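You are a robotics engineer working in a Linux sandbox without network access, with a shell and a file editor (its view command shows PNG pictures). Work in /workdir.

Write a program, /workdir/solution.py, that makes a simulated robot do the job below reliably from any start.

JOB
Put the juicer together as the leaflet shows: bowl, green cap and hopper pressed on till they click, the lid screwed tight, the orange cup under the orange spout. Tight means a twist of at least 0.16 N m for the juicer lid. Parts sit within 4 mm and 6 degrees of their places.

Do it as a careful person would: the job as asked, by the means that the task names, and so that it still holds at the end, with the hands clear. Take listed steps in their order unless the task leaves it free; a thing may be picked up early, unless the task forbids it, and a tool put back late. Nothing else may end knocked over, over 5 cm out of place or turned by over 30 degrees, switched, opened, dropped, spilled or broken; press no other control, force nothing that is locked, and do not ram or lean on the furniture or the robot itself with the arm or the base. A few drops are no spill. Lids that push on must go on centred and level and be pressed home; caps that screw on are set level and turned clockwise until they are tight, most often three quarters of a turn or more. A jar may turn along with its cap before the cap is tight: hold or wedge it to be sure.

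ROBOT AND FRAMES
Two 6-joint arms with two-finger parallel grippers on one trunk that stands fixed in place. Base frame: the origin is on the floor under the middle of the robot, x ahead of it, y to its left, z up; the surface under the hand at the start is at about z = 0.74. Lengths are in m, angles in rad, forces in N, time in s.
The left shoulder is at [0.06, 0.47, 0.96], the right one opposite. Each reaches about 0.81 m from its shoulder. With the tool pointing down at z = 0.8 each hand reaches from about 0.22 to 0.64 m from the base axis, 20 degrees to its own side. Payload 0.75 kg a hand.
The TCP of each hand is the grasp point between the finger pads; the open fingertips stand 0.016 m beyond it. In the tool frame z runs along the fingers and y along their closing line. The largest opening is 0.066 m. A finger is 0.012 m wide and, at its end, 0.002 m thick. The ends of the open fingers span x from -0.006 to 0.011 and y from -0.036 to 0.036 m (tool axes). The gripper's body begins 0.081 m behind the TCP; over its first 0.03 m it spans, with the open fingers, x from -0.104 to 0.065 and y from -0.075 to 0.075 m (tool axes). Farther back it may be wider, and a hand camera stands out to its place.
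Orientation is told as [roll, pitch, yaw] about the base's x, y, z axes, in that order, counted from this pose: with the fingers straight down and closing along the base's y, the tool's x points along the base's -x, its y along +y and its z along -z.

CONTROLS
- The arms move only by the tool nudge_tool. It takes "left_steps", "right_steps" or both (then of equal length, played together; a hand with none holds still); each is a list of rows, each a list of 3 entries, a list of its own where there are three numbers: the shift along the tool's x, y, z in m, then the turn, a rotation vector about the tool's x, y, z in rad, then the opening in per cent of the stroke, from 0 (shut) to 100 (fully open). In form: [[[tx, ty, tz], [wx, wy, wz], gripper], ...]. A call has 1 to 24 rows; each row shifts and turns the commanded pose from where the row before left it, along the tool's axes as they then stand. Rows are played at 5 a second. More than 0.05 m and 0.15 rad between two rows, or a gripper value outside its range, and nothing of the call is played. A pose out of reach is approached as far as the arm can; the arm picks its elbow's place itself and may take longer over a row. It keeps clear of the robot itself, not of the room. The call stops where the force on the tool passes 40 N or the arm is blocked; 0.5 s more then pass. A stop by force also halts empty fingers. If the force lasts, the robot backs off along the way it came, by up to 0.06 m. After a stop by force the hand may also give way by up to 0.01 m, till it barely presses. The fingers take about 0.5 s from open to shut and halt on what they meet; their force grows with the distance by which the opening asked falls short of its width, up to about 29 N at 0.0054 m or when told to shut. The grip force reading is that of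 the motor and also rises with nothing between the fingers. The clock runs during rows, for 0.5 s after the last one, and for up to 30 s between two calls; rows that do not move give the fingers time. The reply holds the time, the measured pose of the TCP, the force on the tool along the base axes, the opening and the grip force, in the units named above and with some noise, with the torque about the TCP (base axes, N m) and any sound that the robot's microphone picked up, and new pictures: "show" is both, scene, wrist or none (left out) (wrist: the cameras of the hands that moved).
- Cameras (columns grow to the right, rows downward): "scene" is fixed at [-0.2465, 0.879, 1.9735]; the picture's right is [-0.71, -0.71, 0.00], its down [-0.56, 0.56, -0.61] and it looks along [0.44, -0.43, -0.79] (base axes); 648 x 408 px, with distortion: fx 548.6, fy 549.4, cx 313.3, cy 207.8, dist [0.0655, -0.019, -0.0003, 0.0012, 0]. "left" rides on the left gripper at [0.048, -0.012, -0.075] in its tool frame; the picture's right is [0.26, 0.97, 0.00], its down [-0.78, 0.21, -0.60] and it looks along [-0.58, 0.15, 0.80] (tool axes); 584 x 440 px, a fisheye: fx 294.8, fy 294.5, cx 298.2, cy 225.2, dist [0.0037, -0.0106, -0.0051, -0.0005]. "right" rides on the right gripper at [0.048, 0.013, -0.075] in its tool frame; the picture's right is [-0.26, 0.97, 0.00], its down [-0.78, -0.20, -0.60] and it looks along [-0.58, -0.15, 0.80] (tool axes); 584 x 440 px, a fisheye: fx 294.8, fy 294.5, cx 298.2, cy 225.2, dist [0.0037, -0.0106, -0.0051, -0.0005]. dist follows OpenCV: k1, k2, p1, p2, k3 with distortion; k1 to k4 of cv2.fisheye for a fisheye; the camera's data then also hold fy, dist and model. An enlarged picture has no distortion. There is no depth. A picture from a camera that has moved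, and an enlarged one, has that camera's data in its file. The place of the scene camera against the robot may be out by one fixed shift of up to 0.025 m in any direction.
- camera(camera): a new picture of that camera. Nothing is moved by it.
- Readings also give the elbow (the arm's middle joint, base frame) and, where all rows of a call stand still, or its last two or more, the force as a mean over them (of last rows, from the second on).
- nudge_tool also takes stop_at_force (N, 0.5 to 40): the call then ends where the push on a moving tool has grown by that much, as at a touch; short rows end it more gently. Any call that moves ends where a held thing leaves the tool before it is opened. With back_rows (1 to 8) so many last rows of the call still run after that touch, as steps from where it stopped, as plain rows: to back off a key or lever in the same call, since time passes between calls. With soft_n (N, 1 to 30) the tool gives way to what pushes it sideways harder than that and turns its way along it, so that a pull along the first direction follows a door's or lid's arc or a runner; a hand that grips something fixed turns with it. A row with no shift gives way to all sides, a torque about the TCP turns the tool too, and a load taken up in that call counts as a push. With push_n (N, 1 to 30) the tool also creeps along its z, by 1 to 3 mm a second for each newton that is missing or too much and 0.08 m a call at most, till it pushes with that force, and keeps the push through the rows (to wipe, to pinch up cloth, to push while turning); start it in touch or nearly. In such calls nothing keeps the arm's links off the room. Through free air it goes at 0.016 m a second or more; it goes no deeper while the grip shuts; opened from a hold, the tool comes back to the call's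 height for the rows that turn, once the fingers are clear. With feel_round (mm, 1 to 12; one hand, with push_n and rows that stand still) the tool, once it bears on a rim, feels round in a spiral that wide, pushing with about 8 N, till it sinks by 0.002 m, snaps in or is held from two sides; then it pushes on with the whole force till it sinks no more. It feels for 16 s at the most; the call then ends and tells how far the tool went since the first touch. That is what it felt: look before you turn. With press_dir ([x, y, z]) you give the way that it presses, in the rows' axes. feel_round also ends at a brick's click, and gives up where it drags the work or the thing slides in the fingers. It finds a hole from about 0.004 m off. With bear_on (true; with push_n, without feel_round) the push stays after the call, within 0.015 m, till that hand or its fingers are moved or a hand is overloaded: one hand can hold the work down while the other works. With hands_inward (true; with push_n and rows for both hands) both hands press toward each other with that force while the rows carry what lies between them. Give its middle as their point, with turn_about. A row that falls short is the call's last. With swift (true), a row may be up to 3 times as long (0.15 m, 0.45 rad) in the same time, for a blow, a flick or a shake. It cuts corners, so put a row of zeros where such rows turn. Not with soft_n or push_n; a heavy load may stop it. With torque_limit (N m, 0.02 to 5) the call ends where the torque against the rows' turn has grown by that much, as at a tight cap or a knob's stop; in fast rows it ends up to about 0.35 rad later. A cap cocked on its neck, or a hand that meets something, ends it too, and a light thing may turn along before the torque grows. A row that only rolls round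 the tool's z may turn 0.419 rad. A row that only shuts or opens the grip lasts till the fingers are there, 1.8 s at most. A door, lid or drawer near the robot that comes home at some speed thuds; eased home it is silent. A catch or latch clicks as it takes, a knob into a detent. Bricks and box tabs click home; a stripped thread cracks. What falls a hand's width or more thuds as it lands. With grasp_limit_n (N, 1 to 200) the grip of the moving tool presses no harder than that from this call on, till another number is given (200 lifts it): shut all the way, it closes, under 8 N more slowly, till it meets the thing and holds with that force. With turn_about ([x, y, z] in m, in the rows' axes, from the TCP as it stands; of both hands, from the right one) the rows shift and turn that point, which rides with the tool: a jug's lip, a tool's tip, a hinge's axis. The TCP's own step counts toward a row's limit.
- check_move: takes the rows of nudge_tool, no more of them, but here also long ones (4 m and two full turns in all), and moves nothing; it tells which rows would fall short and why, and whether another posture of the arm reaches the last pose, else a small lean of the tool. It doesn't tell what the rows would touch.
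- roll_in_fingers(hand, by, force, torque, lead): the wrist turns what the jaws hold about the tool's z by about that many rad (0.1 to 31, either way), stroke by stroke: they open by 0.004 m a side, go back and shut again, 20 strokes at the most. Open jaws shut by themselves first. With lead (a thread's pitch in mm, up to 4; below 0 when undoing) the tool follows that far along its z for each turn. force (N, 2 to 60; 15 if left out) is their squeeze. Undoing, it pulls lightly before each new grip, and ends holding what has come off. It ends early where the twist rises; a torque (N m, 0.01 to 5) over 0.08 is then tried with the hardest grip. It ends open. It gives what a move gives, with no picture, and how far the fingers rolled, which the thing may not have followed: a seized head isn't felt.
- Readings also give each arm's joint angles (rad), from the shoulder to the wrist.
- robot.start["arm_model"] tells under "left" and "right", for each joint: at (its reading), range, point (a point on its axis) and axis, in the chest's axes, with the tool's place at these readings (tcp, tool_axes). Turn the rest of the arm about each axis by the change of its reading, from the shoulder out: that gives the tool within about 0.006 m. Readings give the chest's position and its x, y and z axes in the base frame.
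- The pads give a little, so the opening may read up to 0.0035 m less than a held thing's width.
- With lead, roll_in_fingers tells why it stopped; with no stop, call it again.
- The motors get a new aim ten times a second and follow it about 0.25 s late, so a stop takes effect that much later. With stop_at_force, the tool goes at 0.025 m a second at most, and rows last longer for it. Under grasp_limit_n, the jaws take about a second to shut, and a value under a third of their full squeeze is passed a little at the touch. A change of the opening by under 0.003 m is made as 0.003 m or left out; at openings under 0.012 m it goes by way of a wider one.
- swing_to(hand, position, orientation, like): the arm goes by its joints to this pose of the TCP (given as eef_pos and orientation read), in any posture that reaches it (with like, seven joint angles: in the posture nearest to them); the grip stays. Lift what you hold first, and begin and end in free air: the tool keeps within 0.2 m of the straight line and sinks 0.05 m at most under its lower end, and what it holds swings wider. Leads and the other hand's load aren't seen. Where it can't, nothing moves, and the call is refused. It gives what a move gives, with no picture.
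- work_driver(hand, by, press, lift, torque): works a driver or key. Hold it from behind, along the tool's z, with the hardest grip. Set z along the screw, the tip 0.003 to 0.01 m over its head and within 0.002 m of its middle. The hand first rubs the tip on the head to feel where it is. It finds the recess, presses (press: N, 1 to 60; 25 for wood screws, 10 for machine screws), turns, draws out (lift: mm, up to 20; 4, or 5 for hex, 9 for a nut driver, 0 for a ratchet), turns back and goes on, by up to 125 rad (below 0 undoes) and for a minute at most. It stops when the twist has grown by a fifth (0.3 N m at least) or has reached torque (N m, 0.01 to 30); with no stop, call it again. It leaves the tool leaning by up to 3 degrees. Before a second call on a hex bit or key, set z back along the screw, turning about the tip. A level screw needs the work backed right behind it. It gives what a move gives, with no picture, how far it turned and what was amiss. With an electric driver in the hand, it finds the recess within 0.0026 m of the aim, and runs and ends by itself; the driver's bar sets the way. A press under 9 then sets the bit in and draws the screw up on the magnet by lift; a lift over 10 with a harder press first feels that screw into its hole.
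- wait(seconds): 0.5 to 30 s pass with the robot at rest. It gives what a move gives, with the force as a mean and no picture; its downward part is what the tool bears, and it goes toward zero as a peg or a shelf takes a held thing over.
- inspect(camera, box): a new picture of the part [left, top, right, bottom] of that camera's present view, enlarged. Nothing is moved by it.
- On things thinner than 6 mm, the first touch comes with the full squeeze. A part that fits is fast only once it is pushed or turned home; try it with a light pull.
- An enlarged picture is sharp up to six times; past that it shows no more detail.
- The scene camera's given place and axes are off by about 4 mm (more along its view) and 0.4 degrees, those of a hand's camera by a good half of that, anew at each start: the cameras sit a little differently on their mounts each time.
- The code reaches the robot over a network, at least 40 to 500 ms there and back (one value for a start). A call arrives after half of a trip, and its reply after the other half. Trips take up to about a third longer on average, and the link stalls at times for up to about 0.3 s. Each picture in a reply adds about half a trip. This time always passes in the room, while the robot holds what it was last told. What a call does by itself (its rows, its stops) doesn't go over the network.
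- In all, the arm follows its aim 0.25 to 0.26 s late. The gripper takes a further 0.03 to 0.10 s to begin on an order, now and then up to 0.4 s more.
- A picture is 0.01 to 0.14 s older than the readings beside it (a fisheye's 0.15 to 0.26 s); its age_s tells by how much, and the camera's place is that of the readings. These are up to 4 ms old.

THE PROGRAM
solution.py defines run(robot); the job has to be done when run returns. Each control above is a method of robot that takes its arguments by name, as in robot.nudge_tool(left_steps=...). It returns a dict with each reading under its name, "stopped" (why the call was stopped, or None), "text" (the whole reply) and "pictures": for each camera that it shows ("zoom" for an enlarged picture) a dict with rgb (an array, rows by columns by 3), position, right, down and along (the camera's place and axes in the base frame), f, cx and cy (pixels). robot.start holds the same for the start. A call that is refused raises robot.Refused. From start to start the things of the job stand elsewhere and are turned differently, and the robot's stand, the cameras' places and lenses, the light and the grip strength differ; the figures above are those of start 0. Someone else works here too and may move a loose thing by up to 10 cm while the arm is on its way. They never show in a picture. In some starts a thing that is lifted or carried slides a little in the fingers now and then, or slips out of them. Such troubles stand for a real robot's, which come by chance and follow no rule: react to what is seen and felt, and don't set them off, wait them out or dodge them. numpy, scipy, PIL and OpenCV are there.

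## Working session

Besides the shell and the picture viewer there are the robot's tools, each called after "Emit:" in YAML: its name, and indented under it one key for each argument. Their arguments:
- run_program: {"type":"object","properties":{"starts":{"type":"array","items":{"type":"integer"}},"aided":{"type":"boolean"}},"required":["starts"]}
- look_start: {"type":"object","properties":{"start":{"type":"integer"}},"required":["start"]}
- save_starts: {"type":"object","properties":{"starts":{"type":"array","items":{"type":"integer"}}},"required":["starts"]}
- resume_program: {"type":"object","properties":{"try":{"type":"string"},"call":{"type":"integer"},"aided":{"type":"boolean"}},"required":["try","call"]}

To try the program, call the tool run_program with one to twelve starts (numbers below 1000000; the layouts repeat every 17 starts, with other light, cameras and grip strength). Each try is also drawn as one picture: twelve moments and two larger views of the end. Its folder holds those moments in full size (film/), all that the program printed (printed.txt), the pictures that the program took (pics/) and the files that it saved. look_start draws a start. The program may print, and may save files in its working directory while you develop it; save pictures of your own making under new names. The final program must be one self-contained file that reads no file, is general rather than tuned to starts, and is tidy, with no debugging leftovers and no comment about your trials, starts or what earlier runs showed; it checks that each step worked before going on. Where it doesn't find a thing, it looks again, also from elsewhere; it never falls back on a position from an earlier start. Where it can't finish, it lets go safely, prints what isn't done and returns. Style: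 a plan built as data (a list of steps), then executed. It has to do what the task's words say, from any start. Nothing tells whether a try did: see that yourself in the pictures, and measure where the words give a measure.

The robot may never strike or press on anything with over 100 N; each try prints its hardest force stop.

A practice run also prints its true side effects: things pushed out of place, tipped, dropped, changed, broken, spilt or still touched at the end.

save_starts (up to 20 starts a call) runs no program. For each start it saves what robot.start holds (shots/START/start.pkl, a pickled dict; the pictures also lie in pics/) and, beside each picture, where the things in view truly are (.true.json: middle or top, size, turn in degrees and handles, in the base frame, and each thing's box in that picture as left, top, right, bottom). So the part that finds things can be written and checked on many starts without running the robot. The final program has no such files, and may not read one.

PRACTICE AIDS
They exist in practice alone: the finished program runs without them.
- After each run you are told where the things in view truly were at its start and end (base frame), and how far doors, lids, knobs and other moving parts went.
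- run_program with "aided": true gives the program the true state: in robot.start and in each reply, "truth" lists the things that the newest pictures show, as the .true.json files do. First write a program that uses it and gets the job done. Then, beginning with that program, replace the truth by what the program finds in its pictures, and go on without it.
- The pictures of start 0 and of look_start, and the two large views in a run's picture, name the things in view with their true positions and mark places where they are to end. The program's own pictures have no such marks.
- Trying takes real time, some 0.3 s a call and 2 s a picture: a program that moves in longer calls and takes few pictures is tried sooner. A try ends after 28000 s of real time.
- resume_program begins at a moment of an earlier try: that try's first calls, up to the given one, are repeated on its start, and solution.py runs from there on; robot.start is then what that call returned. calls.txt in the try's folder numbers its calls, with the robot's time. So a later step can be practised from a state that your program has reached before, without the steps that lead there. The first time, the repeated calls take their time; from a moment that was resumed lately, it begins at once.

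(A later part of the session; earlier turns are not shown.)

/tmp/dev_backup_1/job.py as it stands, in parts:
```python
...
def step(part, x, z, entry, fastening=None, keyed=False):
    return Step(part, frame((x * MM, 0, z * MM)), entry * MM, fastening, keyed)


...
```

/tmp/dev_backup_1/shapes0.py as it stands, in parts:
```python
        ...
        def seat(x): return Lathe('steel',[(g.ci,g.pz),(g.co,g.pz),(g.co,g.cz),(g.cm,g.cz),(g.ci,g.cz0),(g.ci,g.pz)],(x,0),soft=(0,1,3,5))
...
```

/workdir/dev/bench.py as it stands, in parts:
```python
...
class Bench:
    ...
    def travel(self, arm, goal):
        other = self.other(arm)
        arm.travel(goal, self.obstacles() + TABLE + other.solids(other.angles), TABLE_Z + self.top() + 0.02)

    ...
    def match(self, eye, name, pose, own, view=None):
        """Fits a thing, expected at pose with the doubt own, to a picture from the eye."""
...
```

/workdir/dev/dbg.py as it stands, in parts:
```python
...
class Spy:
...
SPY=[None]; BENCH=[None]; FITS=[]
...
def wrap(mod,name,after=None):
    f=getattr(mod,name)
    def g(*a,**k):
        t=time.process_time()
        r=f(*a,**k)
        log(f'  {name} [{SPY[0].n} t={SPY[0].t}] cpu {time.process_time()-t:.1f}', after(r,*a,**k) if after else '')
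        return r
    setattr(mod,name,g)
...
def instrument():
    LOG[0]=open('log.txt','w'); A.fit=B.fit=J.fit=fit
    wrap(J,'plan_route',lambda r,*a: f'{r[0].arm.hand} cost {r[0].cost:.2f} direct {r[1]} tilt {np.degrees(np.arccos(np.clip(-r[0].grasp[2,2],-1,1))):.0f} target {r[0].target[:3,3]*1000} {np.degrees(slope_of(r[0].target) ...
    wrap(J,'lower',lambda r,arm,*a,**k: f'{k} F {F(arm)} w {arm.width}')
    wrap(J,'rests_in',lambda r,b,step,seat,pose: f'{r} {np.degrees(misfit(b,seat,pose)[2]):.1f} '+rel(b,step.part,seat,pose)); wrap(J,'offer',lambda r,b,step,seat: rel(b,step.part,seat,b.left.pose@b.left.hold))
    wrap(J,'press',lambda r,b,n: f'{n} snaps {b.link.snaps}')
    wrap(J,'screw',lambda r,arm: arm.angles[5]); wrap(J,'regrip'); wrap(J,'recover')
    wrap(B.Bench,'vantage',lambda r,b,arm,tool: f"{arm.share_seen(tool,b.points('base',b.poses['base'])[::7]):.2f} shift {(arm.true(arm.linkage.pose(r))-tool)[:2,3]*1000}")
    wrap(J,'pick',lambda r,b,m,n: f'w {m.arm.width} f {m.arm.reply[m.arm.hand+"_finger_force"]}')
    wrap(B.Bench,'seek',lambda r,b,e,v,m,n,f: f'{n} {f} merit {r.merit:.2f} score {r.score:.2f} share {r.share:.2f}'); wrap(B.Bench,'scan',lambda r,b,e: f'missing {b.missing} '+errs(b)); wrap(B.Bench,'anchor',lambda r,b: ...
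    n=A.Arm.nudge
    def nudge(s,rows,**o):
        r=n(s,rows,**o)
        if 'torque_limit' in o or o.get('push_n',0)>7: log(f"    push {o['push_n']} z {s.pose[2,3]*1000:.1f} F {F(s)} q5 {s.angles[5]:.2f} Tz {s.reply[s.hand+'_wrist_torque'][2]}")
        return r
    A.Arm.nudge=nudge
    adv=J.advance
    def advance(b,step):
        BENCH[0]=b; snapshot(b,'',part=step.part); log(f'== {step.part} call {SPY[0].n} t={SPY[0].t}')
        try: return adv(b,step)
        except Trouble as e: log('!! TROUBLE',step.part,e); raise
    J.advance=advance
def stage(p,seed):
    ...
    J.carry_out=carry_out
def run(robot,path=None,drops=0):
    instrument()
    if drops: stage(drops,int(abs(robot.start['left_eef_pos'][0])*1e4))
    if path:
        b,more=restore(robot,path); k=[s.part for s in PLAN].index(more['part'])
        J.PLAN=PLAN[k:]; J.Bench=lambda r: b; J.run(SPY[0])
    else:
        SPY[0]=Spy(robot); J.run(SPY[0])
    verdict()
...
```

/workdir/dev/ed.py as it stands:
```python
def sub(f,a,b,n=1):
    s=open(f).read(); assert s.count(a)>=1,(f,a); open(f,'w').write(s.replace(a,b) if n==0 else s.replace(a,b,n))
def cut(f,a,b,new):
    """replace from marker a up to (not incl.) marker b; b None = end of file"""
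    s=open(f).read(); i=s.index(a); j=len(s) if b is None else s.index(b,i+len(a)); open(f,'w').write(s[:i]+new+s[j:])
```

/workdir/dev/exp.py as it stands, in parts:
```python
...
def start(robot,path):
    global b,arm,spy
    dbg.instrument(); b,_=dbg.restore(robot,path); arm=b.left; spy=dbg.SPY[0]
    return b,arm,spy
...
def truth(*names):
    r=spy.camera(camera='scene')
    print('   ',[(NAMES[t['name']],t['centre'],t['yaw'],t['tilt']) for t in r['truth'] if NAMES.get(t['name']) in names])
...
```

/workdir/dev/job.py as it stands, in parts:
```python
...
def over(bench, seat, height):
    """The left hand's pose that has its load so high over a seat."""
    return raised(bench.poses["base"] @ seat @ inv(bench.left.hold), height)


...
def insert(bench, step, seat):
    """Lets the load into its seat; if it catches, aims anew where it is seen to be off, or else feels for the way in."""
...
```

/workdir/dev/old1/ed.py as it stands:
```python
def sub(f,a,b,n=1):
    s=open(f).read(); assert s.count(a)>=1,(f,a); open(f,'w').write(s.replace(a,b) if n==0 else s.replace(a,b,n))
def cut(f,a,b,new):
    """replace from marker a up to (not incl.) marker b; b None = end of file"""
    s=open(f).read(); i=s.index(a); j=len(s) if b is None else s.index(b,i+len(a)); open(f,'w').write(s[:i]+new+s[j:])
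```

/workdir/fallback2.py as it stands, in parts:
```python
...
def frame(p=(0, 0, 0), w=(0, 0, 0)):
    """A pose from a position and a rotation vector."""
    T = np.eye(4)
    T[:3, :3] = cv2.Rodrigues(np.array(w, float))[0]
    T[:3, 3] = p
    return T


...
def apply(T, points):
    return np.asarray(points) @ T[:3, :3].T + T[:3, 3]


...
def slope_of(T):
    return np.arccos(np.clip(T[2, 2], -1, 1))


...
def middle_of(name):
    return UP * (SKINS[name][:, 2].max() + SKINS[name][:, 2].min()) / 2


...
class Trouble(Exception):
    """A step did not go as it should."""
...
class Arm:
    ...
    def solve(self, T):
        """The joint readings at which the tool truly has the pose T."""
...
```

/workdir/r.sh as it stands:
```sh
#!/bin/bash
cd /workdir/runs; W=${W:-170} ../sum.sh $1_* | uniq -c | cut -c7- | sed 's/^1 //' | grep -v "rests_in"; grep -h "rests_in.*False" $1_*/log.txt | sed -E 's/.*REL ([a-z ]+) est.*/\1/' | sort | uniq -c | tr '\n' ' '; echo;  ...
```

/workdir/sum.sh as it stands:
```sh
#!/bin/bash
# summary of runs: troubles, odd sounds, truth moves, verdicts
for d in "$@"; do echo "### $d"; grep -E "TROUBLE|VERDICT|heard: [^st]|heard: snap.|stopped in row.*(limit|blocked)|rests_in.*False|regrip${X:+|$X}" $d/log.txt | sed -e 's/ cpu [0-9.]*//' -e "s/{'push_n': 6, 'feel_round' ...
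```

```bash
cd /workdir/dev; python - <<'E'
from ed import *
sub('dbg.py','def run(robot,path=None,drops=0):\n    instrument()\n','''def stage_over(p,seed):
    rng=np.random.default_rng(seed); done=set(); _offer=J.offer
    def offer(b,step,seat):
        arm=b.left
        if step.part not in done and rng.random()<p*(0.3 if step.part in('bowl','juice cup','pulp cup') else 1):
            done.add(step.part); clear=max(b.top()+0.025-seat[2,3],step.entry+0.04)
            a=rng.uniform(0,6.28); r=rng.uniform(0.008,0.028); T=frame((r*np.cos(a),r*np.sin(a),0))@over(b,seat,clear)
            b.travel(arm,arm.solve(T)); arm.opening=min(STROKE,arm.width+0.008); arm.nudge([arm.row()]*5)
            raise Trouble('STAGED drop of %s over the seat, %.0f mm aside'%(step.part,r*1000))
        done.add(step.part)
        return _offer(b,step,seat)
    J.offer=offer
def run(robot,path=None,drops=0,over=0):
    instrument()
    if over: stage_over(over,int(abs(robot.start['left_eef_pos'][0])*1e4)); stage(0,0)
''')
sub('dbg.py',"    wrap(J,'screw',","    wrap(J,'look_on_juicer',lambda r,b,step,seat,*s: f'{s} '+('None' if r is None else f'{np.round((apply(r,middle_of(step.part))-SPY[0].truth[step.part][\"centre\"])*1000)} tilt {np.degrees(slope_of(r)):.0f}/{SPY[0].truth[step.part][\"tilt\"]}' if step.part in SPY[0].truth else ''))\n    wrap(J,'screw',")
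E
cat > ../solution.py <<'E'
import sys; sys.path.insert(0,'/workdir/dev')
import dbg
def run(robot): dbg.run(robot,over=0.75)
E
python -c "import dbg"
```

```text
(no output)
```

Emit:
run_program:
  starts: [76,77,78,79]
  aided: true

```text
start 76: the program ran to its end; ended at 1248 s after 378 calls; force stops 0; side effects: none; picture: runs/056_start76/film.png
truly, at the start (base frame, m): juicer base middle [0.501, 0.302, 0.802], turned -87.0 degrees; juice cup middle [0.251, 0.063, 0.779], turned -79.0 degrees; pulp cup middle [0.272, -0.089, 0.779], turned 153.0 degrees; wiper frame middle [0.431, 0.851, 0.775], turned -163.0 degrees; juicer strainer middle [0.306, 0.198, 0.782], turned -65.0 degrees; juicer auger middle [0.49, -0.174, 0.787], turned 53.0 degrees; food pusher middle [0.355, 0.014, 0.786], turned 65.0 degrees; juicer bowl middle [0.304, 0.637, 0.77], turned -93.0 degrees; drip stop cap middle [0.646, 0.101, 0.751], turned 43.0 degrees; juicer lid middle [0.549, 0.597, 0.792], turned 96.0 degrees; juicer hopper middle [0.589, -0.043, 0.758], turned -58.0 degrees
truly, at the end (base frame, m): juicer base middle [0.501, 0.302, 0.802], turned -87.0 degrees; juice cup middle [0.509, 0.184, 0.791], turned -133.0 degrees; pulp cup middle [0.496, 0.431, 0.797], turned -162.0 degrees; wiper frame middle [0.431, 0.851, 0.775], turned -163.0 degrees; juicer strainer middle [0.306, 0.198, 0.782], turned -65.0 degrees; juicer auger middle [0.49, -0.174, 0.787], turned 53.0 degrees; food pusher middle [0.355, 0.014, 0.786], turned 65.0 degrees; juicer bowl middle [0.509, 0.361, 0.879], turned -95.0 degrees; drip stop cap middle [0.646, 0.101, 0.751], turned 43.0 degrees; juicer lid middle [0.549, 0.597, 0.792], turned 96.0 degrees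; juicer hopper middle [0.589, -0.043, 0.758], turned -58.0 degrees
bowl: STAGED drop of bowl over the seat, 8 mm aside
bowl: the bowl is not in the fingers
bowl: the bowl is not where it was
bowl: not found: bowl
bowl: not found: bowl
bowl: not found: bowl
bowl: not found: bowl
bowl: not found: bowl
bowl: not found: bowl
bowl: not found: bowl
GAVE UP bowl
Not done (too many troubles): bowl, cap, wiper, strainer, auger, lid, hopper, pusher

start 77: the program ran to its end; ended at 2839 s after 1644 calls; force stops 0; side effects: none; picture: runs/056_start77/film.png
truly, at the start (base frame, m): juicer base middle [0.482, 0.207, 0.802], turned -88.0 degrees; juice cup middle [0.429, -0.141, 0.779], turned -24.0 degrees; pulp cup middle [0.318, -0.237, 0.779], turned 12.0 degrees; wiper frame middle [0.655, 0.616, 0.775], turned -83.0 degrees; juicer strainer middle [0.597, -0.077, 0.782], turned 6.0 degrees; juicer auger middle [0.396, -0.028, 0.787], turned 140.0 degrees; food pusher middle [0.499, -0.044, 0.786], turned -80.0 degrees; juicer bowl middle [0.363, 0.567, 0.77], turned -86.0 degrees; drip stop cap middle [0.318, 0.058, 0.751], turned -9.0 degrees; juicer lid middle [0.547, 0.459, 0.792], turned -98.0 degrees; juicer hopper middle [0.636, -0.238, 0.758], turned -165.0 degrees
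truly, at the end (base frame, m): juicer base middle [0.482, 0.206, 0.802], turned -88.0 degrees; juice cup middle [0.487, 0.087, 0.791], turned -48.0 degrees; pulp cup middle [0.815, 0.322, 0.77], turned -23.0 degrees; wiper frame middle [0.655, 0.616, 0.775], turned -83.0 degrees; juicer strainer middle [0.597, -0.077, 0.782], turned 6.0 degrees; juicer auger middle [0.396, -0.028, 0.787], turned 140.0 degrees; food pusher middle [0.499, -0.044, 0.786], turned -80.0 degrees; juicer bowl middle [0.366, 0.212, 0.815], turned -81.0 degrees; drip stop cap middle [0.318, 0.058, 0.751], turned -9.0 degrees; juicer lid middle [0.548, 0.46, 0.792], turned -98.0 degrees; juicer hopper middle [0.636, -0.238, 0.758], turned -165.0 degrees
pulp cup: STAGED drop of pulp cup over the seat, 24 mm aside
pulp cup: the pulp cup is not where it was
pulp cup: no arm can bring the pulp cup to its place
pulp cup: no arm can bring the pulp cup to its place
pulp cup: no arm can bring the pulp cup to its place
pulp cup: no arm can bring the pulp cup to its place
pulp cup: no arm can bring the pulp cup to its place
pulp cup: no arm can bring the pulp cup to its place
pulp cup: no arm can bring the pulp cup to its place
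pulp cup: no arm can bring the pulp cup to its place
GAVE UP pulp cup
bowl: the bowl is not where it was
bowl: STAGED drop of bowl over the seat, 9 mm aside
bowl: not found: bowl
bowl: not found: bowl
bowl: not found: bowl
bowl: not found: bowl
bowl: not found: bowl
bowl: not found: bowl
bowl: not found: bowl
bowl: not found: bowl
GAVE UP bowl
Not done (too many troubles): bowl, cap, wiper, strainer, auger, lid, hopper, pusher

start 78: the program ran to its end; ended at 1201 s after 742 calls; force stops 0; side effects: none; picture: runs/056_start78/film.png
truly, at the start (base frame, m): juicer base middle [0.449, 0.167, 0.802], turned -106.0 degrees; juice cup middle [0.467, -0.102, 0.779], turned 90.0 degrees; pulp cup middle [0.32, -0.331, 0.779], turned 162.0 degrees; wiper frame middle [0.497, 0.714, 0.775], turned 44.0 degrees; juicer strainer middle [0.619, -0.13, 0.782], turned -174.0 degrees; juicer auger middle [0.29, -0.116, 0.787], turned 95.0 degrees; food pusher middle [0.278, 0.141, 0.786], turned 173.0 degrees; juicer bowl middle [0.303, 0.503, 0.77], turned -89.0 degrees; drip stop cap middle [0.41, -0.228, 0.751], turned 170.0 degrees; juicer lid middle [0.484, 0.429, 0.792], turned 170.0 degrees; juicer hopper middle [0.542, -0.304, 0.758], turned 2.0 degrees
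truly, at the end (base frame, m): juicer base middle [0.448, 0.167, 0.802], turned -107.0 degrees; juice cup middle [0.414, 0.053, 0.791], turned 40.0 degrees; pulp cup middle [0.484, 0.28, 0.791], turned -61.0 degrees; wiper frame middle [0.447, 0.167, 0.875], turned 34.0 degrees; juicer strainer middle [0.447, 0.166, 0.883], turned -85.0 degrees; juicer auger middle [0.448, 0.166, 0.891], turned 132.0 degrees; food pusher middle [0.448, 0.167, 0.995], turned -147.0 degrees; juicer bowl middle [0.458, 0.161, 0.865], turned -106.0 degrees; drip stop cap middle [0.422, 0.079, 0.874], turned -18.0 degrees; juicer lid middle [0.448, 0.167, 0.938], turned 107.0 degrees; juicer hopper middle [0.448, 0.167, 0.997], turned 94.0 degrees
juice cup: STAGED drop of juice cup over the seat, 22 mm aside
cap: STAGED drop of cap over the seat, 11 mm aside
cap: no arm can bring the cap to its place
cap: the cap is not where it was
wiper: STAGED drop of wiper over the seat, 12 mm aside
auger: STAGED drop of auger over the seat, 16 mm aside
The juicer is put together.

start 79: the program ran to its end; ended at 1626 s after 879 calls; force stops 3, the hardest at 51 N; side effects: none; picture: runs/056_start79/film.png
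truly, at the start (base frame, m): juicer base middle [0.473, 0.311, 0.802], turned 44.0 degrees; juice cup middle [0.361, -0.032, 0.779], turned 73.0 degrees; pulp cup middle [0.436, -0.137, 0.779], turned 107.0 degrees; wiper frame middle [0.639, 0.751, 0.775], turned -168.0 degrees; juicer strainer middle [0.562, 0.018, 0.782], turned -90.0 degrees; juicer auger middle [0.437, 0.095, 0.787], turned 90.0 degrees; food pusher middle [0.322, 0.07, 0.786], turned 102.0 degrees; juicer bowl middle [0.384, 0.664, 0.77], turned -98.0 degrees; drip stop cap middle [0.301, -0.127, 0.751], turned 164.0 degrees; juicer lid middle [0.565, 0.576, 0.792], turned -89.0 degrees; juicer hopper middle [0.616, -0.16, 0.758], turned -115.0 degrees; juicer leaflet middle [0.767, 0.276, 0.873], turned -94.0 degrees
truly, at the end (base frame, m): juicer base middle [0.473, 0.311, 0.802], turned 44.0 degrees; juice cup middle [0.559, 0.391, 0.791], turned 161.0 degrees; pulp cup middle [0.389, 0.229, 0.791], turned -164.0 degrees; wiper frame middle [0.472, 0.309, 0.875], turned -71.0 degrees; juicer strainer middle [0.254, 0.491, 0.782], turned -81.0 degrees; juicer auger middle [0.474, 0.31, 0.888], turned -165.0 degrees; food pusher middle [0.472, 0.312, 0.995], turned 18.0 degrees; juicer bowl middle [0.467, 0.321, 0.865], turned 44.0 degrees; drip stop cap middle [0.539, 0.375, 0.874], turned -98.0 degrees; juicer lid middle [0.473, 0.311, 0.938], turned -149.0 degrees; juicer hopper middle [0.473, 0.311, 0.997], turned -18.0 degrees
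cap: STAGED drop of cap over the seat, 24 mm aside
cap: no arm can bring the cap to its place
wiper: STAGED drop of wiper over the seat, 9 mm aside
strainer: the left arm was stopped in row 3 (left hand): the force on the tool passed its limit at 51 N (the readings are from after the stop)
strainer: the left arm was stopped in row 3 (left hand): the force on the tool passed its limit at 50 N (the readings are from after the stop)
strainer: the left arm was stopped in row 4 (left hand): the force on the tool passed its limit at 49 N (the readings are from after the stop)
strainer: the left arm was stopped in row 1 (left hand): the held thing left the tool
strainer: the strainer is not where it was
strainer: the strainer is not where it was
strainer: the strainer is not where it was
strainer: the strainer is not where it was
strainer: the strainer is not where it was
strainer: the strainer is not where it was
GAVE UP strainer
auger: STAGED drop of auger over the seat, 18 mm aside
hopper: STAGED drop of hopper over the seat, 22 mm aside
pusher: STAGED drop of pusher over the seat, 22 mm aside
The juicer is put together.
```

```bash
cd /workdir/runs; X="look_on_juicer .*True" ../r.sh 056
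```

```text
### 056_start76
!! bowl STAGED drop of bowl over the seat, 8 mm aside
!! bowl the bowl is not in the fingers
  look_on_juicer [120 t=149.2] (True,) [ -6. -59. -14.] tilt 3/18
!! bowl the bowl is not where it was
      7 !! bowl not found: bowl
!! GAVE UP bowl
VERDICT FAIL ['pulp cup [ 1.2 11.1 -4. ] tilt 16', 'bowl [ -4.2  63.1 -21.2] tilt 18', 'cap [ 140.2 -109.1 -123. ] tilt 0', 'wiper [ -70.   549.  -100.3] tilt 0', 'strain
### 056_start77
!! pulp cup STAGED drop of pulp cup over the seat, 24 mm aside
  look_on_juicer [132 t=216.5] (True,) [-325.    0.  -17.] tilt 39/90
!! pulp cup the pulp cup is not where it was
      8 !! pulp cup no arm can bring the pulp cup to its place
!! GAVE UP pulp cup
!! bowl the bowl is not where it was
!! bowl STAGED drop of bowl over the seat, 9 mm aside
  look_on_juicer [386 t=643.7] (True,) None
      8 !! bowl not found: bowl
!! GAVE UP bowl
VERDICT FAIL ['pulp cup [337.1  -2.  -24. ] tilt 90', 'bowl [-128.8    7.  -134.2] tilt 64', 'cap [-167.2  -56.1 -123. ] tilt 0', 'wiper [ 173.   410.  -100.3] tilt 0', '
### 056_start78
!! juice cup STAGED drop of juice cup over the seat, 22 mm aside
  look_on_juicer [70 t=105.7] (True,) [1. 5. 3.] tilt 2/0
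!! cap STAGED drop of cap over the seat, 11 mm aside
  look_on_juicer [242 t=363.5] (True,) [ 46. -10.  94.] tilt 96/180
!! cap no arm can bring the cap to its place
!! cap the cap is not where it was
!! wiper STAGED drop of wiper over the seat, 12 mm aside
  look_on_juicer [450 t=729.9] (True,) [ 3.  2. -1.] tilt 35/35
!! auger STAGED drop of auger over the seat, 16 mm aside
  look_on_juicer [565 t=939.7] (True,) [3. 2. 0.] tilt 1/0
VERDICT OK [] snaps 3 t 1200.7 
### 056_start79
!! cap STAGED drop of cap over the seat, 24 mm aside
  look_on_juicer [176 t=290.6] (True,) [ 167. -149.   95.] tilt 89/90
!! cap no arm can bring the cap to its place
!! wiper STAGED drop of wiper over the seat, 9 mm aside
  look_on_juicer [312 t=537.3] (True,) [2. 0. 0.] tilt 50/50
   [383 t=701.6] {} stopped in row 3 (left hand): the force on the tool passed its limit at 51 N (the readings are from after the stop); the commanded pose is now the mea
!! strainer the left arm was stopped in row 3 (left hand): the force on the tool passed its limit at 51 N (the readings are from after the stop)
   [393 t=722.2] {} stopped in row 3 (left hand): the force on the tool passed its limit at 50 N (the readings are from after the stop); the commanded pose is now the mea
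!! strainer the left arm was stopped in row 3 (left hand): the force on the tool passed its limit at 50 N (the readings are from after the stop)
   [402 t=743.0] {} stopped in row 4 (left hand): the force on the tool passed its limit at 49 N (the readings are from after the stop); the commanded pose is now the mea
!! strainer the left arm was stopped in row 4 (left hand): the force on the tool passed its limit at 49 N (the readings are from after the stop)
!! strainer the left arm was stopped in row 1 (left hand): the held thing left the tool
  look_on_juicer [427 t=780.4] (True,) [ 277. -169.  145.] tilt 31/159
      6 !! strainer the strainer is not where it was
!! GAVE UP strainer
!! auger STAGED drop of auger over the seat, 18 mm aside
  look_on_juicer [631 t=1134.6] (True,) [ 4.  0. -1.] tilt 22/23
!! hopper STAGED drop of hopper over the seat, 22 mm aside
  look_on_juicer [741 t=1332.8] (True,) None
!! pusher STAGED drop of pusher over the seat, 22 mm aside
  look_on_juicer [846 t=1553.1] (True,) [2. 1. 1.] tilt 76/76
VERDICT FAIL ['strainer [-219.   180.  -100.3] tilt 180', 'auger [ 1. -1. -3.] tilt 0'] snaps 3 t 1625.8 
      1 cap 
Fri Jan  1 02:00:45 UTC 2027
```

```bash
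cd /workdir/runs/056_start79; awk '/== strainer/{f=1} /== auger/{f=0} f' log.txt | grep -v "seek strainer\|review\|\] look_on" | cut -c1-200 | head -75
```

```text
== strainer call 365 t=655.3
  plan_route [365 t=655.3] cpu 9.0 left cost 4.50 direct True tilt 17 target [474.7 310.3 840.3] 0
   [367] sight strainer 0.83 n=358 d=[ 2.5  5.3 -2.4] [ 0.5 -0.6  0.1]
   [370] sight strainer 0.88 n=401 d=[ 0.1  0.1 -0. ] [-0.1  0.2  0. ]
   [375] check_hold strainer 0.90 n=301 d=[ 0.1 -0.1  0.7] [-0.2  0.4  0.2]
  pick [375 t=680.4] cpu 1.5 w 0.0076 f 33.3
== strainer call 375 t=680.4
  plan_route [375 t=680.4] cpu 4.3 left cost 3.66 direct True tilt 17 target [474.7 310.3 840.3] 0
  vantage [375 t=680.4] cpu 0.0 0.31 shift [0. 0.]
   [377] check_hold strainer 0.15 n=348 d=[-0.2 -9.   2. ] [-0.3 -2.7 -6.7]
   [378] check_hold strainer 0.21 n=286 d=[-0.2  0.5  0.7] [ 6.1 -2.3 -4.2]
   [378] check_hold strainer 0.19 n=307 d=[ 8.5  2.6 -5.4] [ 6.1 -7.7 -3.7]
   [378] check_hold strainer 0.23 n=296 d=[ -7.1 -22.5  11.5] [-13.5   2.   -7. ]
   [378] check_hold strainer 0.23 n=388 d=[ -5.3  18.8 -11.2] [7.6 3.5 8.7]
   [378] check_hold strainer 0.18 n=259 d=[-21.7 -38.2   1.1] [-19.8   9.  -17.1]
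   [378] check_hold strainer 0.18 n=395 d=[-3.1 20.8 12.4] [ 3.7 -2.1 17.7]
   [378] check_hold strainer 0.27 n=80 d=[ -0.9  50.5 -13.1] [35.5  6.9 12. ]
   [378] check_hold strainer 0.18 n=396 d=[22.1 19.4 17.6] [  3.3 -16.3   9.3]
   [378] check_hold strainer 0.22 n=352 d=[10.9 -4.8  3.3] [-12.3  -4.8   4.2]
   [379] sight base 0.38 n=946 d=[-4.6 -5.5 -3.9] [-0.1 -0.8 -2. ]
   [383 t=701.6] {} stopped in row 3 (left hand): the force on the tool passed its limit at 51 N (the readings are from after the stop); the commanded pose is now the measured one [-7.7, 2.5, -2.9]
!! TROUBLE strainer the left arm was stopped in row 3 (left hand): the force on the tool passed its limit at 51 N (the readings are from after the stop)
   [385] check_hold strainer 0.15 n=355 d=[  1.1 -11.9   7.9] [-2.4 -3.9 -7. ]
   [386] check_hold strainer 0.24 n=272 d=[-11.9   6.4  -3. ] [ 9.7  5.4 -4.8]
   [386] check_hold strainer 0.22 n=317 d=[-11.8  -5.8 -11.3] [-0.7  5.7 -5.5]
   [386] check_hold strainer 0.18 n=281 d=[ -9.6 -25.1   1.6] [-14.1   2.7  -8.7]
   [386] check_hold strainer 0.24 n=408 d=[-4.  11.9 -9.3] [5.2 2.4 4.7]
   [386] check_hold strainer 0.15 n=257 d=[-22.2 -39.    5.4] [-28.5  12.8 -10.6]
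   [386] check_hold strainer 0.15 n=402 d=[ 0.  24.3  2.7] [-0.6  1.2 21.2]
   [386] check_hold strainer 0.31 n=257 d=[ 0.7 38.5 -9.5] [28.2 -0.7  3.3]
   [386] check_hold strainer 0.17 n=314 d=[24.7 35.  21.1] [  0.1 -19.3  26.3]
  recover [386 t=702.7] cpu 3.8 
== strainer call 386 t=702.7
  plan_route [386 t=702.7] cpu 4.4 left cost 3.66 direct True tilt 17 target [474.6 310.2 840.3] 0
  vantage [386 t=702.7] cpu 0.0 0.30 shift [ 0. -0.]
   [388] check_hold strainer 0.15 n=353 d=[ -6.  -14.6   0.6] [-6.   1.3 -6.2]
   [389] check_hold strainer 0.20 n=298 d=[ 0.7  0.5 10.6] [ 6.8 -3.2 -2.8]
   [389] check_hold strainer 0.17 n=298 d=[ 4.4 14.2  0.9] [16.2 -5.5 -2.4]
   [389] check_hold strainer 0.18 n=300 d=[ -9.  -31.3  11.8] [-19.6   2.   -9.5]
   [389] check_hold strainer 0.24 n=420 d=[-3.4 10.6 -9.9] [-1.7  4.6  9.9]
   [389] check_hold strainer 0.17 n=277 d=[-18.1 -15.5   9.1] [-9.5 10.  -7.3]
   [389] check_hold strainer 0.16 n=418 d=[ 6.6 19.   0.7] [-4.2 -2.3 17.1]
   [389] check_hold strainer 0.30 n=230 d=[-0.4 40.1 -9.9] [29.2  0.   3.5]
   [389] check_hold strainer 0.17 n=285 d=[ 7.7 42.2 13.2] [ 9.5 -5.4 24.1]
   [390] sight base 0.38 n=1109 d=[ 1.2 -0.9  1.6] [-0.1  0.2  0.6]
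   [393 t=722.2] {} stopped in row 3 (left hand): the force on the tool passed its limit at 50 N (the readings are from after the stop); the commanded pose is now the measured one [-8.8, 2.5, -3.7]
!! TROUBLE strainer the left arm was stopped in row 3 (left hand): the force on the tool passed its limit at 50 N (the readings are from after the stop)
   [395] check_hold strainer 0.19 n=324 d=[-17.8  -1.8  -7.3] [ 3.7  9.1 -6.2]
   [396] check_hold strainer 0.22 n=313 d=[-2.2 -4.1 11.7] [ 3.  -1.2 -3.6]
   [396] check_hold strainer 0.20 n=312 d=[ -9.8  -6.3 -12.8] [-1.2  4.5 -5.1]
   [396] check_hold strainer 0.20 n=267 d=[-13.5 -14.5  -3.2] [-2.1  7.2 -9.4]
   [396] check_hold strainer 0.23 n=419 d=[ -1.6   9.4 -11.3] [-2.6  3.2 10.2]
   [396] check_hold strainer 0.17 n=274 d=[-19.2 -23.5   9.8] [-14.9  10.2 -10.4]
   [396] check_hold strainer 0.13 n=350 d=[ 5.8 20.9  3.1] [-6.3 -4.9 26.6]
   [396] check_hold strainer 0.22 n=72 d=[-21.5  51.2  -0.3] [41.4  9.   5.3]
   [396] check_hold strainer 0.23 n=318 d=[24.6 32.4 21. ] [ -0.4 -17.   18.8]
   [396] check_hold strainer 0.20 n=375 d=[ 7.8 11.1 10.8] [-4.6 -1.8  5.6]
  recover [396 t=723.4] cpu 4.3 
== strainer call 396 t=723.4
  plan_route [396 t=723.4] cpu 4.5 left cost 3.66 direct True tilt 17 target [474.7 310.4 840.3] 0
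  vantage [396 t=723.4] cpu 0.0 0.30 shift [ 0. -0.]
   [398] check_hold strainer 0.13 n=328 d=[ 3.3 -8.5  7.1] [-0.3 -5.  -6.1]
   [399] check_hold strainer 0.21 n=313 d=[-2.5  1.5 13.1] [ 6.9 -0.9 -2.2]
   [399] check_hold strainer 0.19 n=343 d=[-10.6 -10.4  -9.8] [-3.3  5.4 -6. ]
   [399] check_hold strainer 0.19 n=264 d=[-11.5 -13.5  -5.4] [-1.3  5.6 -9.4]
   [399] check_hold strainer 0.21 n=423 d=[ -1.8   9.1 -10.7] [-2.1  3.2  9.3]
   [399] check_hold strainer 0.16 n=271 d=[-22.8 -29.    8. ] [-18.4  11.7 -13.1]
   [399] check_hold strainer 0.14 n=349 d=[ 5.8 18.7  2.2] [-8.1 -4.3 26.2]
   [399] check_hold strainer 0.23 n=256 d=[  0.7  38.3 -10.1] [27.8  0.1  4.2]
   [399] check_hold strainer 0.18 n=377 d=[ 9.7 43.5 10.5] [ 5.3 -6.6 31.8]
   [399] check_hold strainer 0.22 n=361 d=[13.9 -3.3  4.5] [-9.7 -8.1  4.2]
   [400] sight base 0.39 n=1103 d=[-0.7  0.6  1.5] [-0.2  0.4  0.2]
   [402 t=743.0] {} stopped in row 4 (left hand): the force on the tool passed its limit at 49 N (the readings are from after the stop); the commanded pose is now the measured one [-1.8, 3.4, -1.8]
!! TROUBLE strainer the left arm was stopped in row 4 (left hand): the force on the tool passed its limit at 49 N (the readings are from after the stop)
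   [404] check_hold strainer 0.15 n=318 d=[-0.9  8.3 -1.4] [ 5.6 -0.6  0.9]
```

```bash
cd /workdir/runs; for d in 056_*; do python - $d <<'E'
import re,sys
sc=[]
for l in open(sys.argv[1]+'/log.txt'):
    m=re.match(r'\s+\[(\d+)\] look_on_juicer (.*?) (-?[\d.]+) n=(\d+)',l)
    if m: sc.append((float(m[3]),int(m[4]),m[2]))
    m=re.match(r'\s+look_on_juicer \[(\d+).*cpu ([\d.]+) \((.*?)\) (.*)',l)
    if m:
        if m[3]: print(sys.argv[1],m[1],sc[0][2],'cpu',m[2],m[4],'seat',max(s[:2] for s in (sc[:-36] or sc)),'perch',sorted((s[:2] for s in sc[-36:]),reverse=True)[:3] if len(sc)>36 else '')
        sc=[]
E
done
```

```text
056_start76 120 bowl cpu 21.6 [ -6. -59. -14.] tilt 3/18 seat (0.39, 777) perch [(0.35, 964), (0.35, 632), (0.34, 1143)]
056_start77 132 pulp cup cpu 18.2 [-325.    0.  -17.] tilt 39/90 seat (0.44, 148) perch [(0.67, 207), (0.67, 207), (0.67, 207)]
056_start77 386 bowl cpu 20.4 None seat (0.33, 620) perch [(0.3, 963), (0.29, 815), (0.29, 711)]
056_start78 70 juice cup cpu 0.9 [1. 5. 3.] tilt 2/0 seat (0.61, 200) perch 
056_start78 242 cap cpu 15.1 [ 46. -10.  94.] tilt 96/180 seat (0.51, 75) perch [(0.78, 72), (0.65, 100), (0.65, 61)]
056_start78 450 wiper cpu 23.6 [ 3.  2. -1.] tilt 35/35 seat (0.35, 532) perch [(0.54, 892), (0.53, 892), (0.53, 891)]
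056_start78 565 auger cpu 1.1 [3. 2. 0.] tilt 1/0 seat (0.75, 160) perch 
056_start79 176 cap cpu 14.3 [ 167. -149.   95.] tilt 89/90 seat (0.59, 59) perch [(0.87, 94), (0.69, 73), (0.64, 55)]
056_start79 312 wiper cpu 23.9 [2. 0. 0.] tilt 50/50 seat (0.31, 554) perch [(0.71, 1319), (0.7, 1317), (0.69, 1318)]
056_start79 427 strainer cpu 21.2 [ 277. -169.  145.] tilt 31/159 seat (0.3, 347) perch [(0.63, 615), (0.35, 606), (0.35, 522)]
056_start79 631 auger cpu 1.3 [ 4.  0. -1.] tilt 22/23 seat (0.62, 185) perch 
056_start79 741 hopper cpu 19.4 None seat (0.19, 431) perch [(0.22, 830), (0.2, 885), (0.17, 706)]
056_start79 846 pusher cpu 20.5 [2. 1. 1.] tilt 76/76 seat (0.29, 220) perch [(0.73, 513), (0.33, 311), (0.32, 336)]
```

```bash
cd /workdir/runs/056_start79; ls o | grep -E "^(375|377|378)" | tr '\n' ' '; cd /workdir; python mm.py v/a.png 3 runs/056_start79/o/375_check_hold_strainer.jpg runs/056_start79/o/377_check_hold_strainer.jpg runs/056_start79/o/378_check_hold_strainer.jpg; cat mm.py; awk '/== strainer call 4[0-9][0-9]/{f=1} /== auger/{f=0} f' runs/056_start79/log.txt | grep -v "\] seek strainer\|review\|\] look_on\|check_hold" | cut -c1-170 | head -50
```

```text
375_check_hold_strainer.jpg 377_check_hold_strainer.jpg 377_check_hold_strainer.pkl 378_check_hold_strainer.jpg 378_check_hold_strainer.pkl 378_check_hold_strainer2.jpg 378_check_hold_strainer2.pkl 378_check_hold_strainer3.jpg 378_check_hold_strainer3.pkl 378_check_hold_strainer4.jpg 378_check_hold_strainer4.pkl 378_check_hold_strainer5.jpg 378_check_hold_strainer5.pkl 378_check_hold_strainer6.jpg 378_check_hold_strainer6.pkl 378_check_hold_strainer7.jpg 378_check_hold_strainer7.pkl 378_check_hold_strainer8.jpg 378_check_hold_strainer8.pkl 378_check_hold_strainer9.jpg 378_check_hold_strainer9.pkl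 import sys, cv2, numpy as np
out=sys.argv[1]; n=int(sys.argv[2]); fs=sys.argv[3:]
W=1300//n
ims=[cv2.imread(f) for f in fs]
ims=[cv2.resize(i,None,fx=min(1,W/max(i.shape[:2])),fy=min(1,W/max(i.shape[:2])),interpolation=cv2.INTER_AREA) for i in ims]
h=max(i.shape[0] for i in ims); w=max(i.shape[1] for i in ims)
P=[]
for i,f in zip(ims,fs):
    c=np.zeros((h,w,3),np.uint8); c[:i.shape[0],:i.shape[1]]=i
    cv2.putText(c,f.split('/')[-1][:-4],(3,14),0,0.5,(0,255,255),1); P.append(c)
while len(P)%n: P.append(P[0]*0)
cv2.imwrite(out,np.vstack([np.hstack(P[k:k+n]) for k in range(0,len(P),n)]))
== strainer call 405 t=744.2
  plan_route [405 t=744.2] cpu 4.2 left cost 3.66 direct True tilt 17 target [474.7 310.5 840.3] 0
  vantage [405 t=744.2] cpu 0.0 0.30 shift [ 0. -0.]
   [409] sight base 0.44 n=1144 d=[-0.7  1.5 -1.4] [ 0.  -0.1 -0.5]
   [422 t=775.9] {} heard: thud | stopped in row 1 (left hand): the held thing left the tool; the commanded pose is now the measured one [-0.3, 0.1, -0.8]
!! TROUBLE strainer the left arm was stopped in row 1 (left hand): the held thing left the tool
   [426] sight base 0.52 n=2582 d=[ 7.  -2.3  4.6] [ 0.1 -0.1  1.4]
  look_on_juicer [427 t=780.4] cpu 21.2 (True,) [ 277. -169.  145.] tilt 31/159
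  recover [427 t=780.4] cpu 21.2 
== strainer call 427 t=780.4
  plan_route [427 t=780.4] cpu 0.5 left cost 0.57 direct False tilt 27 target [440. 680. 740.] 0
   [429] sight strainer 0.42 n=353 d=[  5.  -11.3 -48.9] [ -9.8 -18.   -3. ]
!! TROUBLE strainer the strainer is not where it was
  recover [429 t=805.9] cpu 0.0 
== strainer call 429 t=805.9
  seek [432 t=812.0] cpu 0.6 strainer False merit 0.00 score 0.00 share 0.00
  seek [438 t=812.0] cpu 5.6 strainer True merit 0.00 score 0.00 share 0.00
  scan [438 t=812.0] cpu 6.4 missing ['strainer'] stra [277, -168, 145] tilt 31/159
   [440] sight base 0.60 n=2119 d=[-3.9  2.9 -0.6] [0.5 0.9 0.3]
  seek [441 t=826.1] cpu 0.4 strainer False merit 0.00 score 0.00 share 0.00
  seek [442 t=826.1] cpu 5.3 strainer True merit 0.17 score 0.59 share 0.89
  scan [442 t=826.1] cpu 5.8 missing [] stra [269, -149, 160] tilt 33/159
== strainer call 442 t=826.1
  plan_route [442 t=826.1] cpu 0.5 left cost 0.64 direct False tilt 27 target [440. 680. 740.] 0
   [444] sight strainer 0.32 n=325 d=[-18.  -46.2 -50.1] [-21.3  -1.4   3.3]
!! TROUBLE strainer the strainer is not where it was
  recover [444 t=836.5] cpu 0.0 
== strainer call 444 t=836.5
  seek [448 t=842.5] cpu 1.2 strainer False merit 0.00 score 0.00 share 0.00
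  seek [454 t=842.5] cpu 5.6 strainer True merit 0.00 score 0.00 share 0.00
  scan [454 t=842.5] cpu 7.0 missing ['strainer'] stra [269, -149, 160] tilt 33/159
   [456] sight base 0.61 n=2059 d=[-1.1 -1.1 -1.2] [-0.1  0.2 -0.2]
  seek [457 t=857.9] cpu 0.4 strainer False merit 0.00 score 0.00 share 0.00
  seek [458 t=857.9] cpu 5.2 strainer True merit 0.11 score 0.52 share 0.98
  scan [458 t=857.9] cpu 5.8 missing [] stra [266, -148, 165] tilt 32/158
== strainer call 458 t=857.9
  plan_route [458 t=857.9] cpu 0.5 left cost 0.63 direct False tilt 27 target [380. 660. 740.] 0
   [460] sight strainer 0.35 n=343 d=[ -3.4 -34.1 -43.8] [-12.2 -12.9  -0.5]
!! TROUBLE strainer the strainer is not where it was
  recover [460 t=868.6] cpu 0.0 
== strainer call 460 t=868.6
  seek [464 t=874.5] cpu 1.0 strainer False merit 0.00 score 0.00 share 0.00
  seek [470 t=874.5] cpu 5.2 strainer True merit 0.00 score 0.00 share 0.00
  scan [470 t=874.5] cpu 6.4 missing ['strainer'] stra [266, -148, 165] tilt 32/158
   [472] sight base 0.62 n=2007 d=[ 0.2 -0.1 -0.5] [-0.   0.   0.1]
  seek [473 t=889.5] cpu 0.3 strainer False merit 0.00 score 0.00 share 0.00
  seek [474 t=889.5] cpu 4.5 strainer True merit 0.00 score 0.00 share 0.00
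  scan [474 t=889.5] cpu 5.0 missing ['strainer'] stra [266, -148, 165] tilt 32/158
  seek [477 t=901.4] cpu 0.6 strainer False merit 0.00 score 0.00 share 0.00
  seek [483 t=901.4] cpu 4.6 strainer True merit 0.00 score 0.00 share 0.00
```

View /workdir/v/a.png

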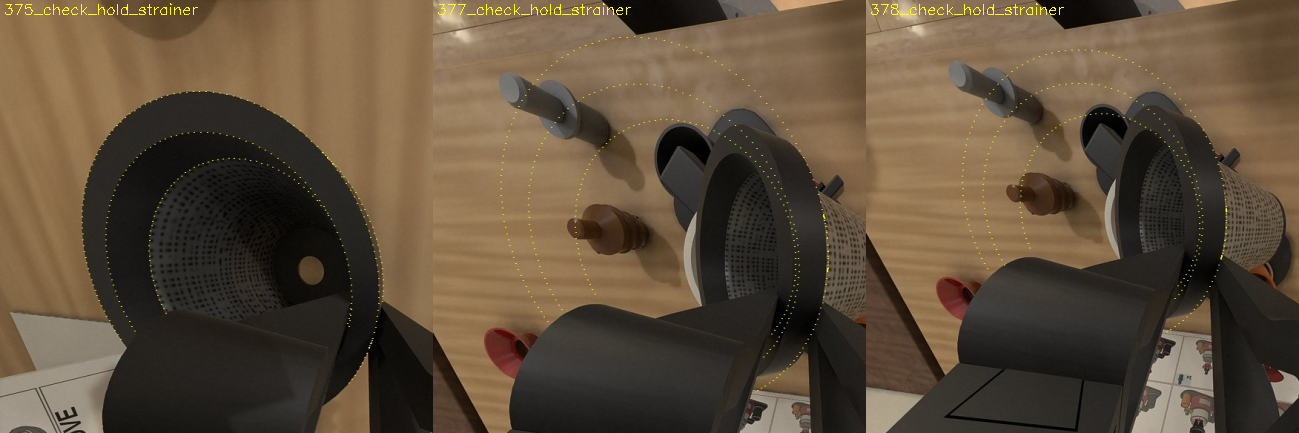

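```bash
cd /workdir/runs; awk '/== strainer call 460/{f=1} /== auger/{f=0} f' 056_start79/log.txt | grep -E "scan|TROUBLE|==|TRUTH|True merit 0.[1-9]" | cut -c1-120 | head -40; python - <<'E'
import re,glob,collections
st=collections.defaultdict(list)
for f in sorted(glob.glob('0[45]*_start*/log.txt')):
    L=open(f).read().split('\n'); i=0
    while i<len(L):
        m=re.match(r'\s+\[(\d+)\] check_hold (.*?) (-?[\d.]+) n=',L[i])
        if not m: i+=1; continue
        sc=[]; c=int(m[1]); name=m[2]
        while i<len(L) and (k:=re.match(r'\s+\[(\d+)\] check_hold (.*?) (-?[\d.]+) n=',L[i])) and int(k[1])<=c+1 and len(sc)<10: sc.append(float(k[3])); i+=1
        st[name].append((max(sc),f[:11],c,L[i][:70].strip()))
for n,v in st.items():
    print(n,len(v),[round(x[0],2) for x in sorted(v)[:8]])
    for x in sorted(v):
        if x[0]<0.36 and '056_start79' not in x[1]: print('    ',*x)
E
```

```text
== strainer call 460 t=868.6
  scan [470 t=874.5] cpu 6.4 missing ['strainer'] stra [266, -148, 165] tilt 32/158
  scan [474 t=889.5] cpu 5.0 missing ['strainer'] stra [266, -148, 165] tilt 32/158
  scan [483 t=901.4] cpu 5.3 missing ['strainer'] stra [265, -148, 165] tilt 32/157
  scan [522 t=914.8] cpu 20.3 missing ['strainer'] stra [265, -148, 165] tilt 32/157
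  scan [526 t=958.2] cpu 4.6 missing ['strainer'] stra [265, -148, 165] tilt 32/157
  scan [563 t=973.8] cpu 11.9 missing ['strainer'] stra [265, -148, 165] tilt 32/156
  scan [567 t=1009.0] cpu 2.7 missing ['strainer'] stra [265, -148, 165] tilt 32/156
  seek [572 t=1016.0] cpu 5.3 strainer True merit 0.11 score 0.51 share 0.94
  scan [572 t=1016.0] cpu 5.7 missing ['strainer'] stra [286, -132, 169] tilt 30/155
  seek [577 t=1032.5] cpu 4.3 strainer True merit 0.16 score 0.58 share 0.98
  scan [577 t=1032.5] cpu 4.7 missing [] stra [285, -123, 158] tilt 33/155
== strainer call 577 t=1032.5
!! TROUBLE strainer the strainer is not where it was
== strainer call 579 t=1042.0
  scan [589 t=1048.3] cpu 6.1 missing ['strainer'] stra [285, -123, 158] tilt 33/155
  seek [593 t=1063.1] cpu 4.4 strainer True merit 0.17 score 0.59 share 0.97
  scan [593 t=1063.1] cpu 4.9 missing [] stra [285, -120, 157] tilt 33/155
== strainer call 593 t=1063.1
!! TROUBLE strainer the strainer is not where it was
== strainer call 595 t=1072.8
  scan [605 t=1079.1] cpu 6.0 missing ['strainer'] stra [285, -120, 157] tilt 33/155
  seek [609 t=1093.6] cpu 4.4 strainer True merit 0.15 score 0.57 share 0.97
  scan [609 t=1093.6] cpu 4.9 missing [] stra [286, -118, 158] tilt 33/155
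== strainer call 609 t=1093.6
!! TROUBLE strainer the strainer is not where it was
!! TROUBLE GAVE UP strainer
juice cup 196 [0.62, 0.66, 0.67, 0.67, 0.67, 0.68, 0.68, 0.68]
pulp cup 208 [0.64, 0.66, 0.67, 0.68, 0.69, 0.69, 0.69, 0.7]
bowl 150 [0.25, 0.3, 0.32, 0.34, 0.42, 0.49, 0.53, 0.53]
     0.25 042_start35 226 recover [229 t=351.6] cpu 4.5
     0.3 056_start76 115 [119] sight base 0.57 n=1047 d=[ 3.4 -0.2 -0.4] [0.3 0.5 1.3]
     0.32 056_start76 112 !! TROUBLE bowl the bowl is not in the fingers
     0.34 056_start77 381 [385] sight base 0.73 n=1203 d=[-4.   7.7  0.2] [ 0.3 -0.1  0.3]
cap 222 [0.59, 0.59, 0.59, 0.59, 0.6, 0.6, 0.6, 0.6]
wiper 152 [0.6, 0.61, 0.62, 0.63, 0.68, 0.68, 0.69, 0.7]
strainer 194 [0.23, 0.23, 0.26, 0.27, 0.28, 0.3, 0.31, 0.38]
auger 149 [0.48, 0.54, 0.58, 0.58, 0.59, 0.59, 0.6, 0.6]
lid 137 [0.55, 0.57, 0.57, 0.59, 0.59, 0.59, 0.6, 0.6]
hopper 222 [0.08, 0.08, 0.21, 0.27, 0.38, 0.54, 0.55, 0.64]
     0.08 042_start34 2384 !! TROUBLE hopper the hopper is not in the fingers
     0.08 042_start34 2387 recover [2390 t=3107.8] cpu 3.6
     0.21 051_start71 340 recover [343 t=422.9] cpu 3.2
pusher 152 [0.57, 0.69, 0.7, 0.71, 0.72, 0.72, 0.72, 0.73]
```

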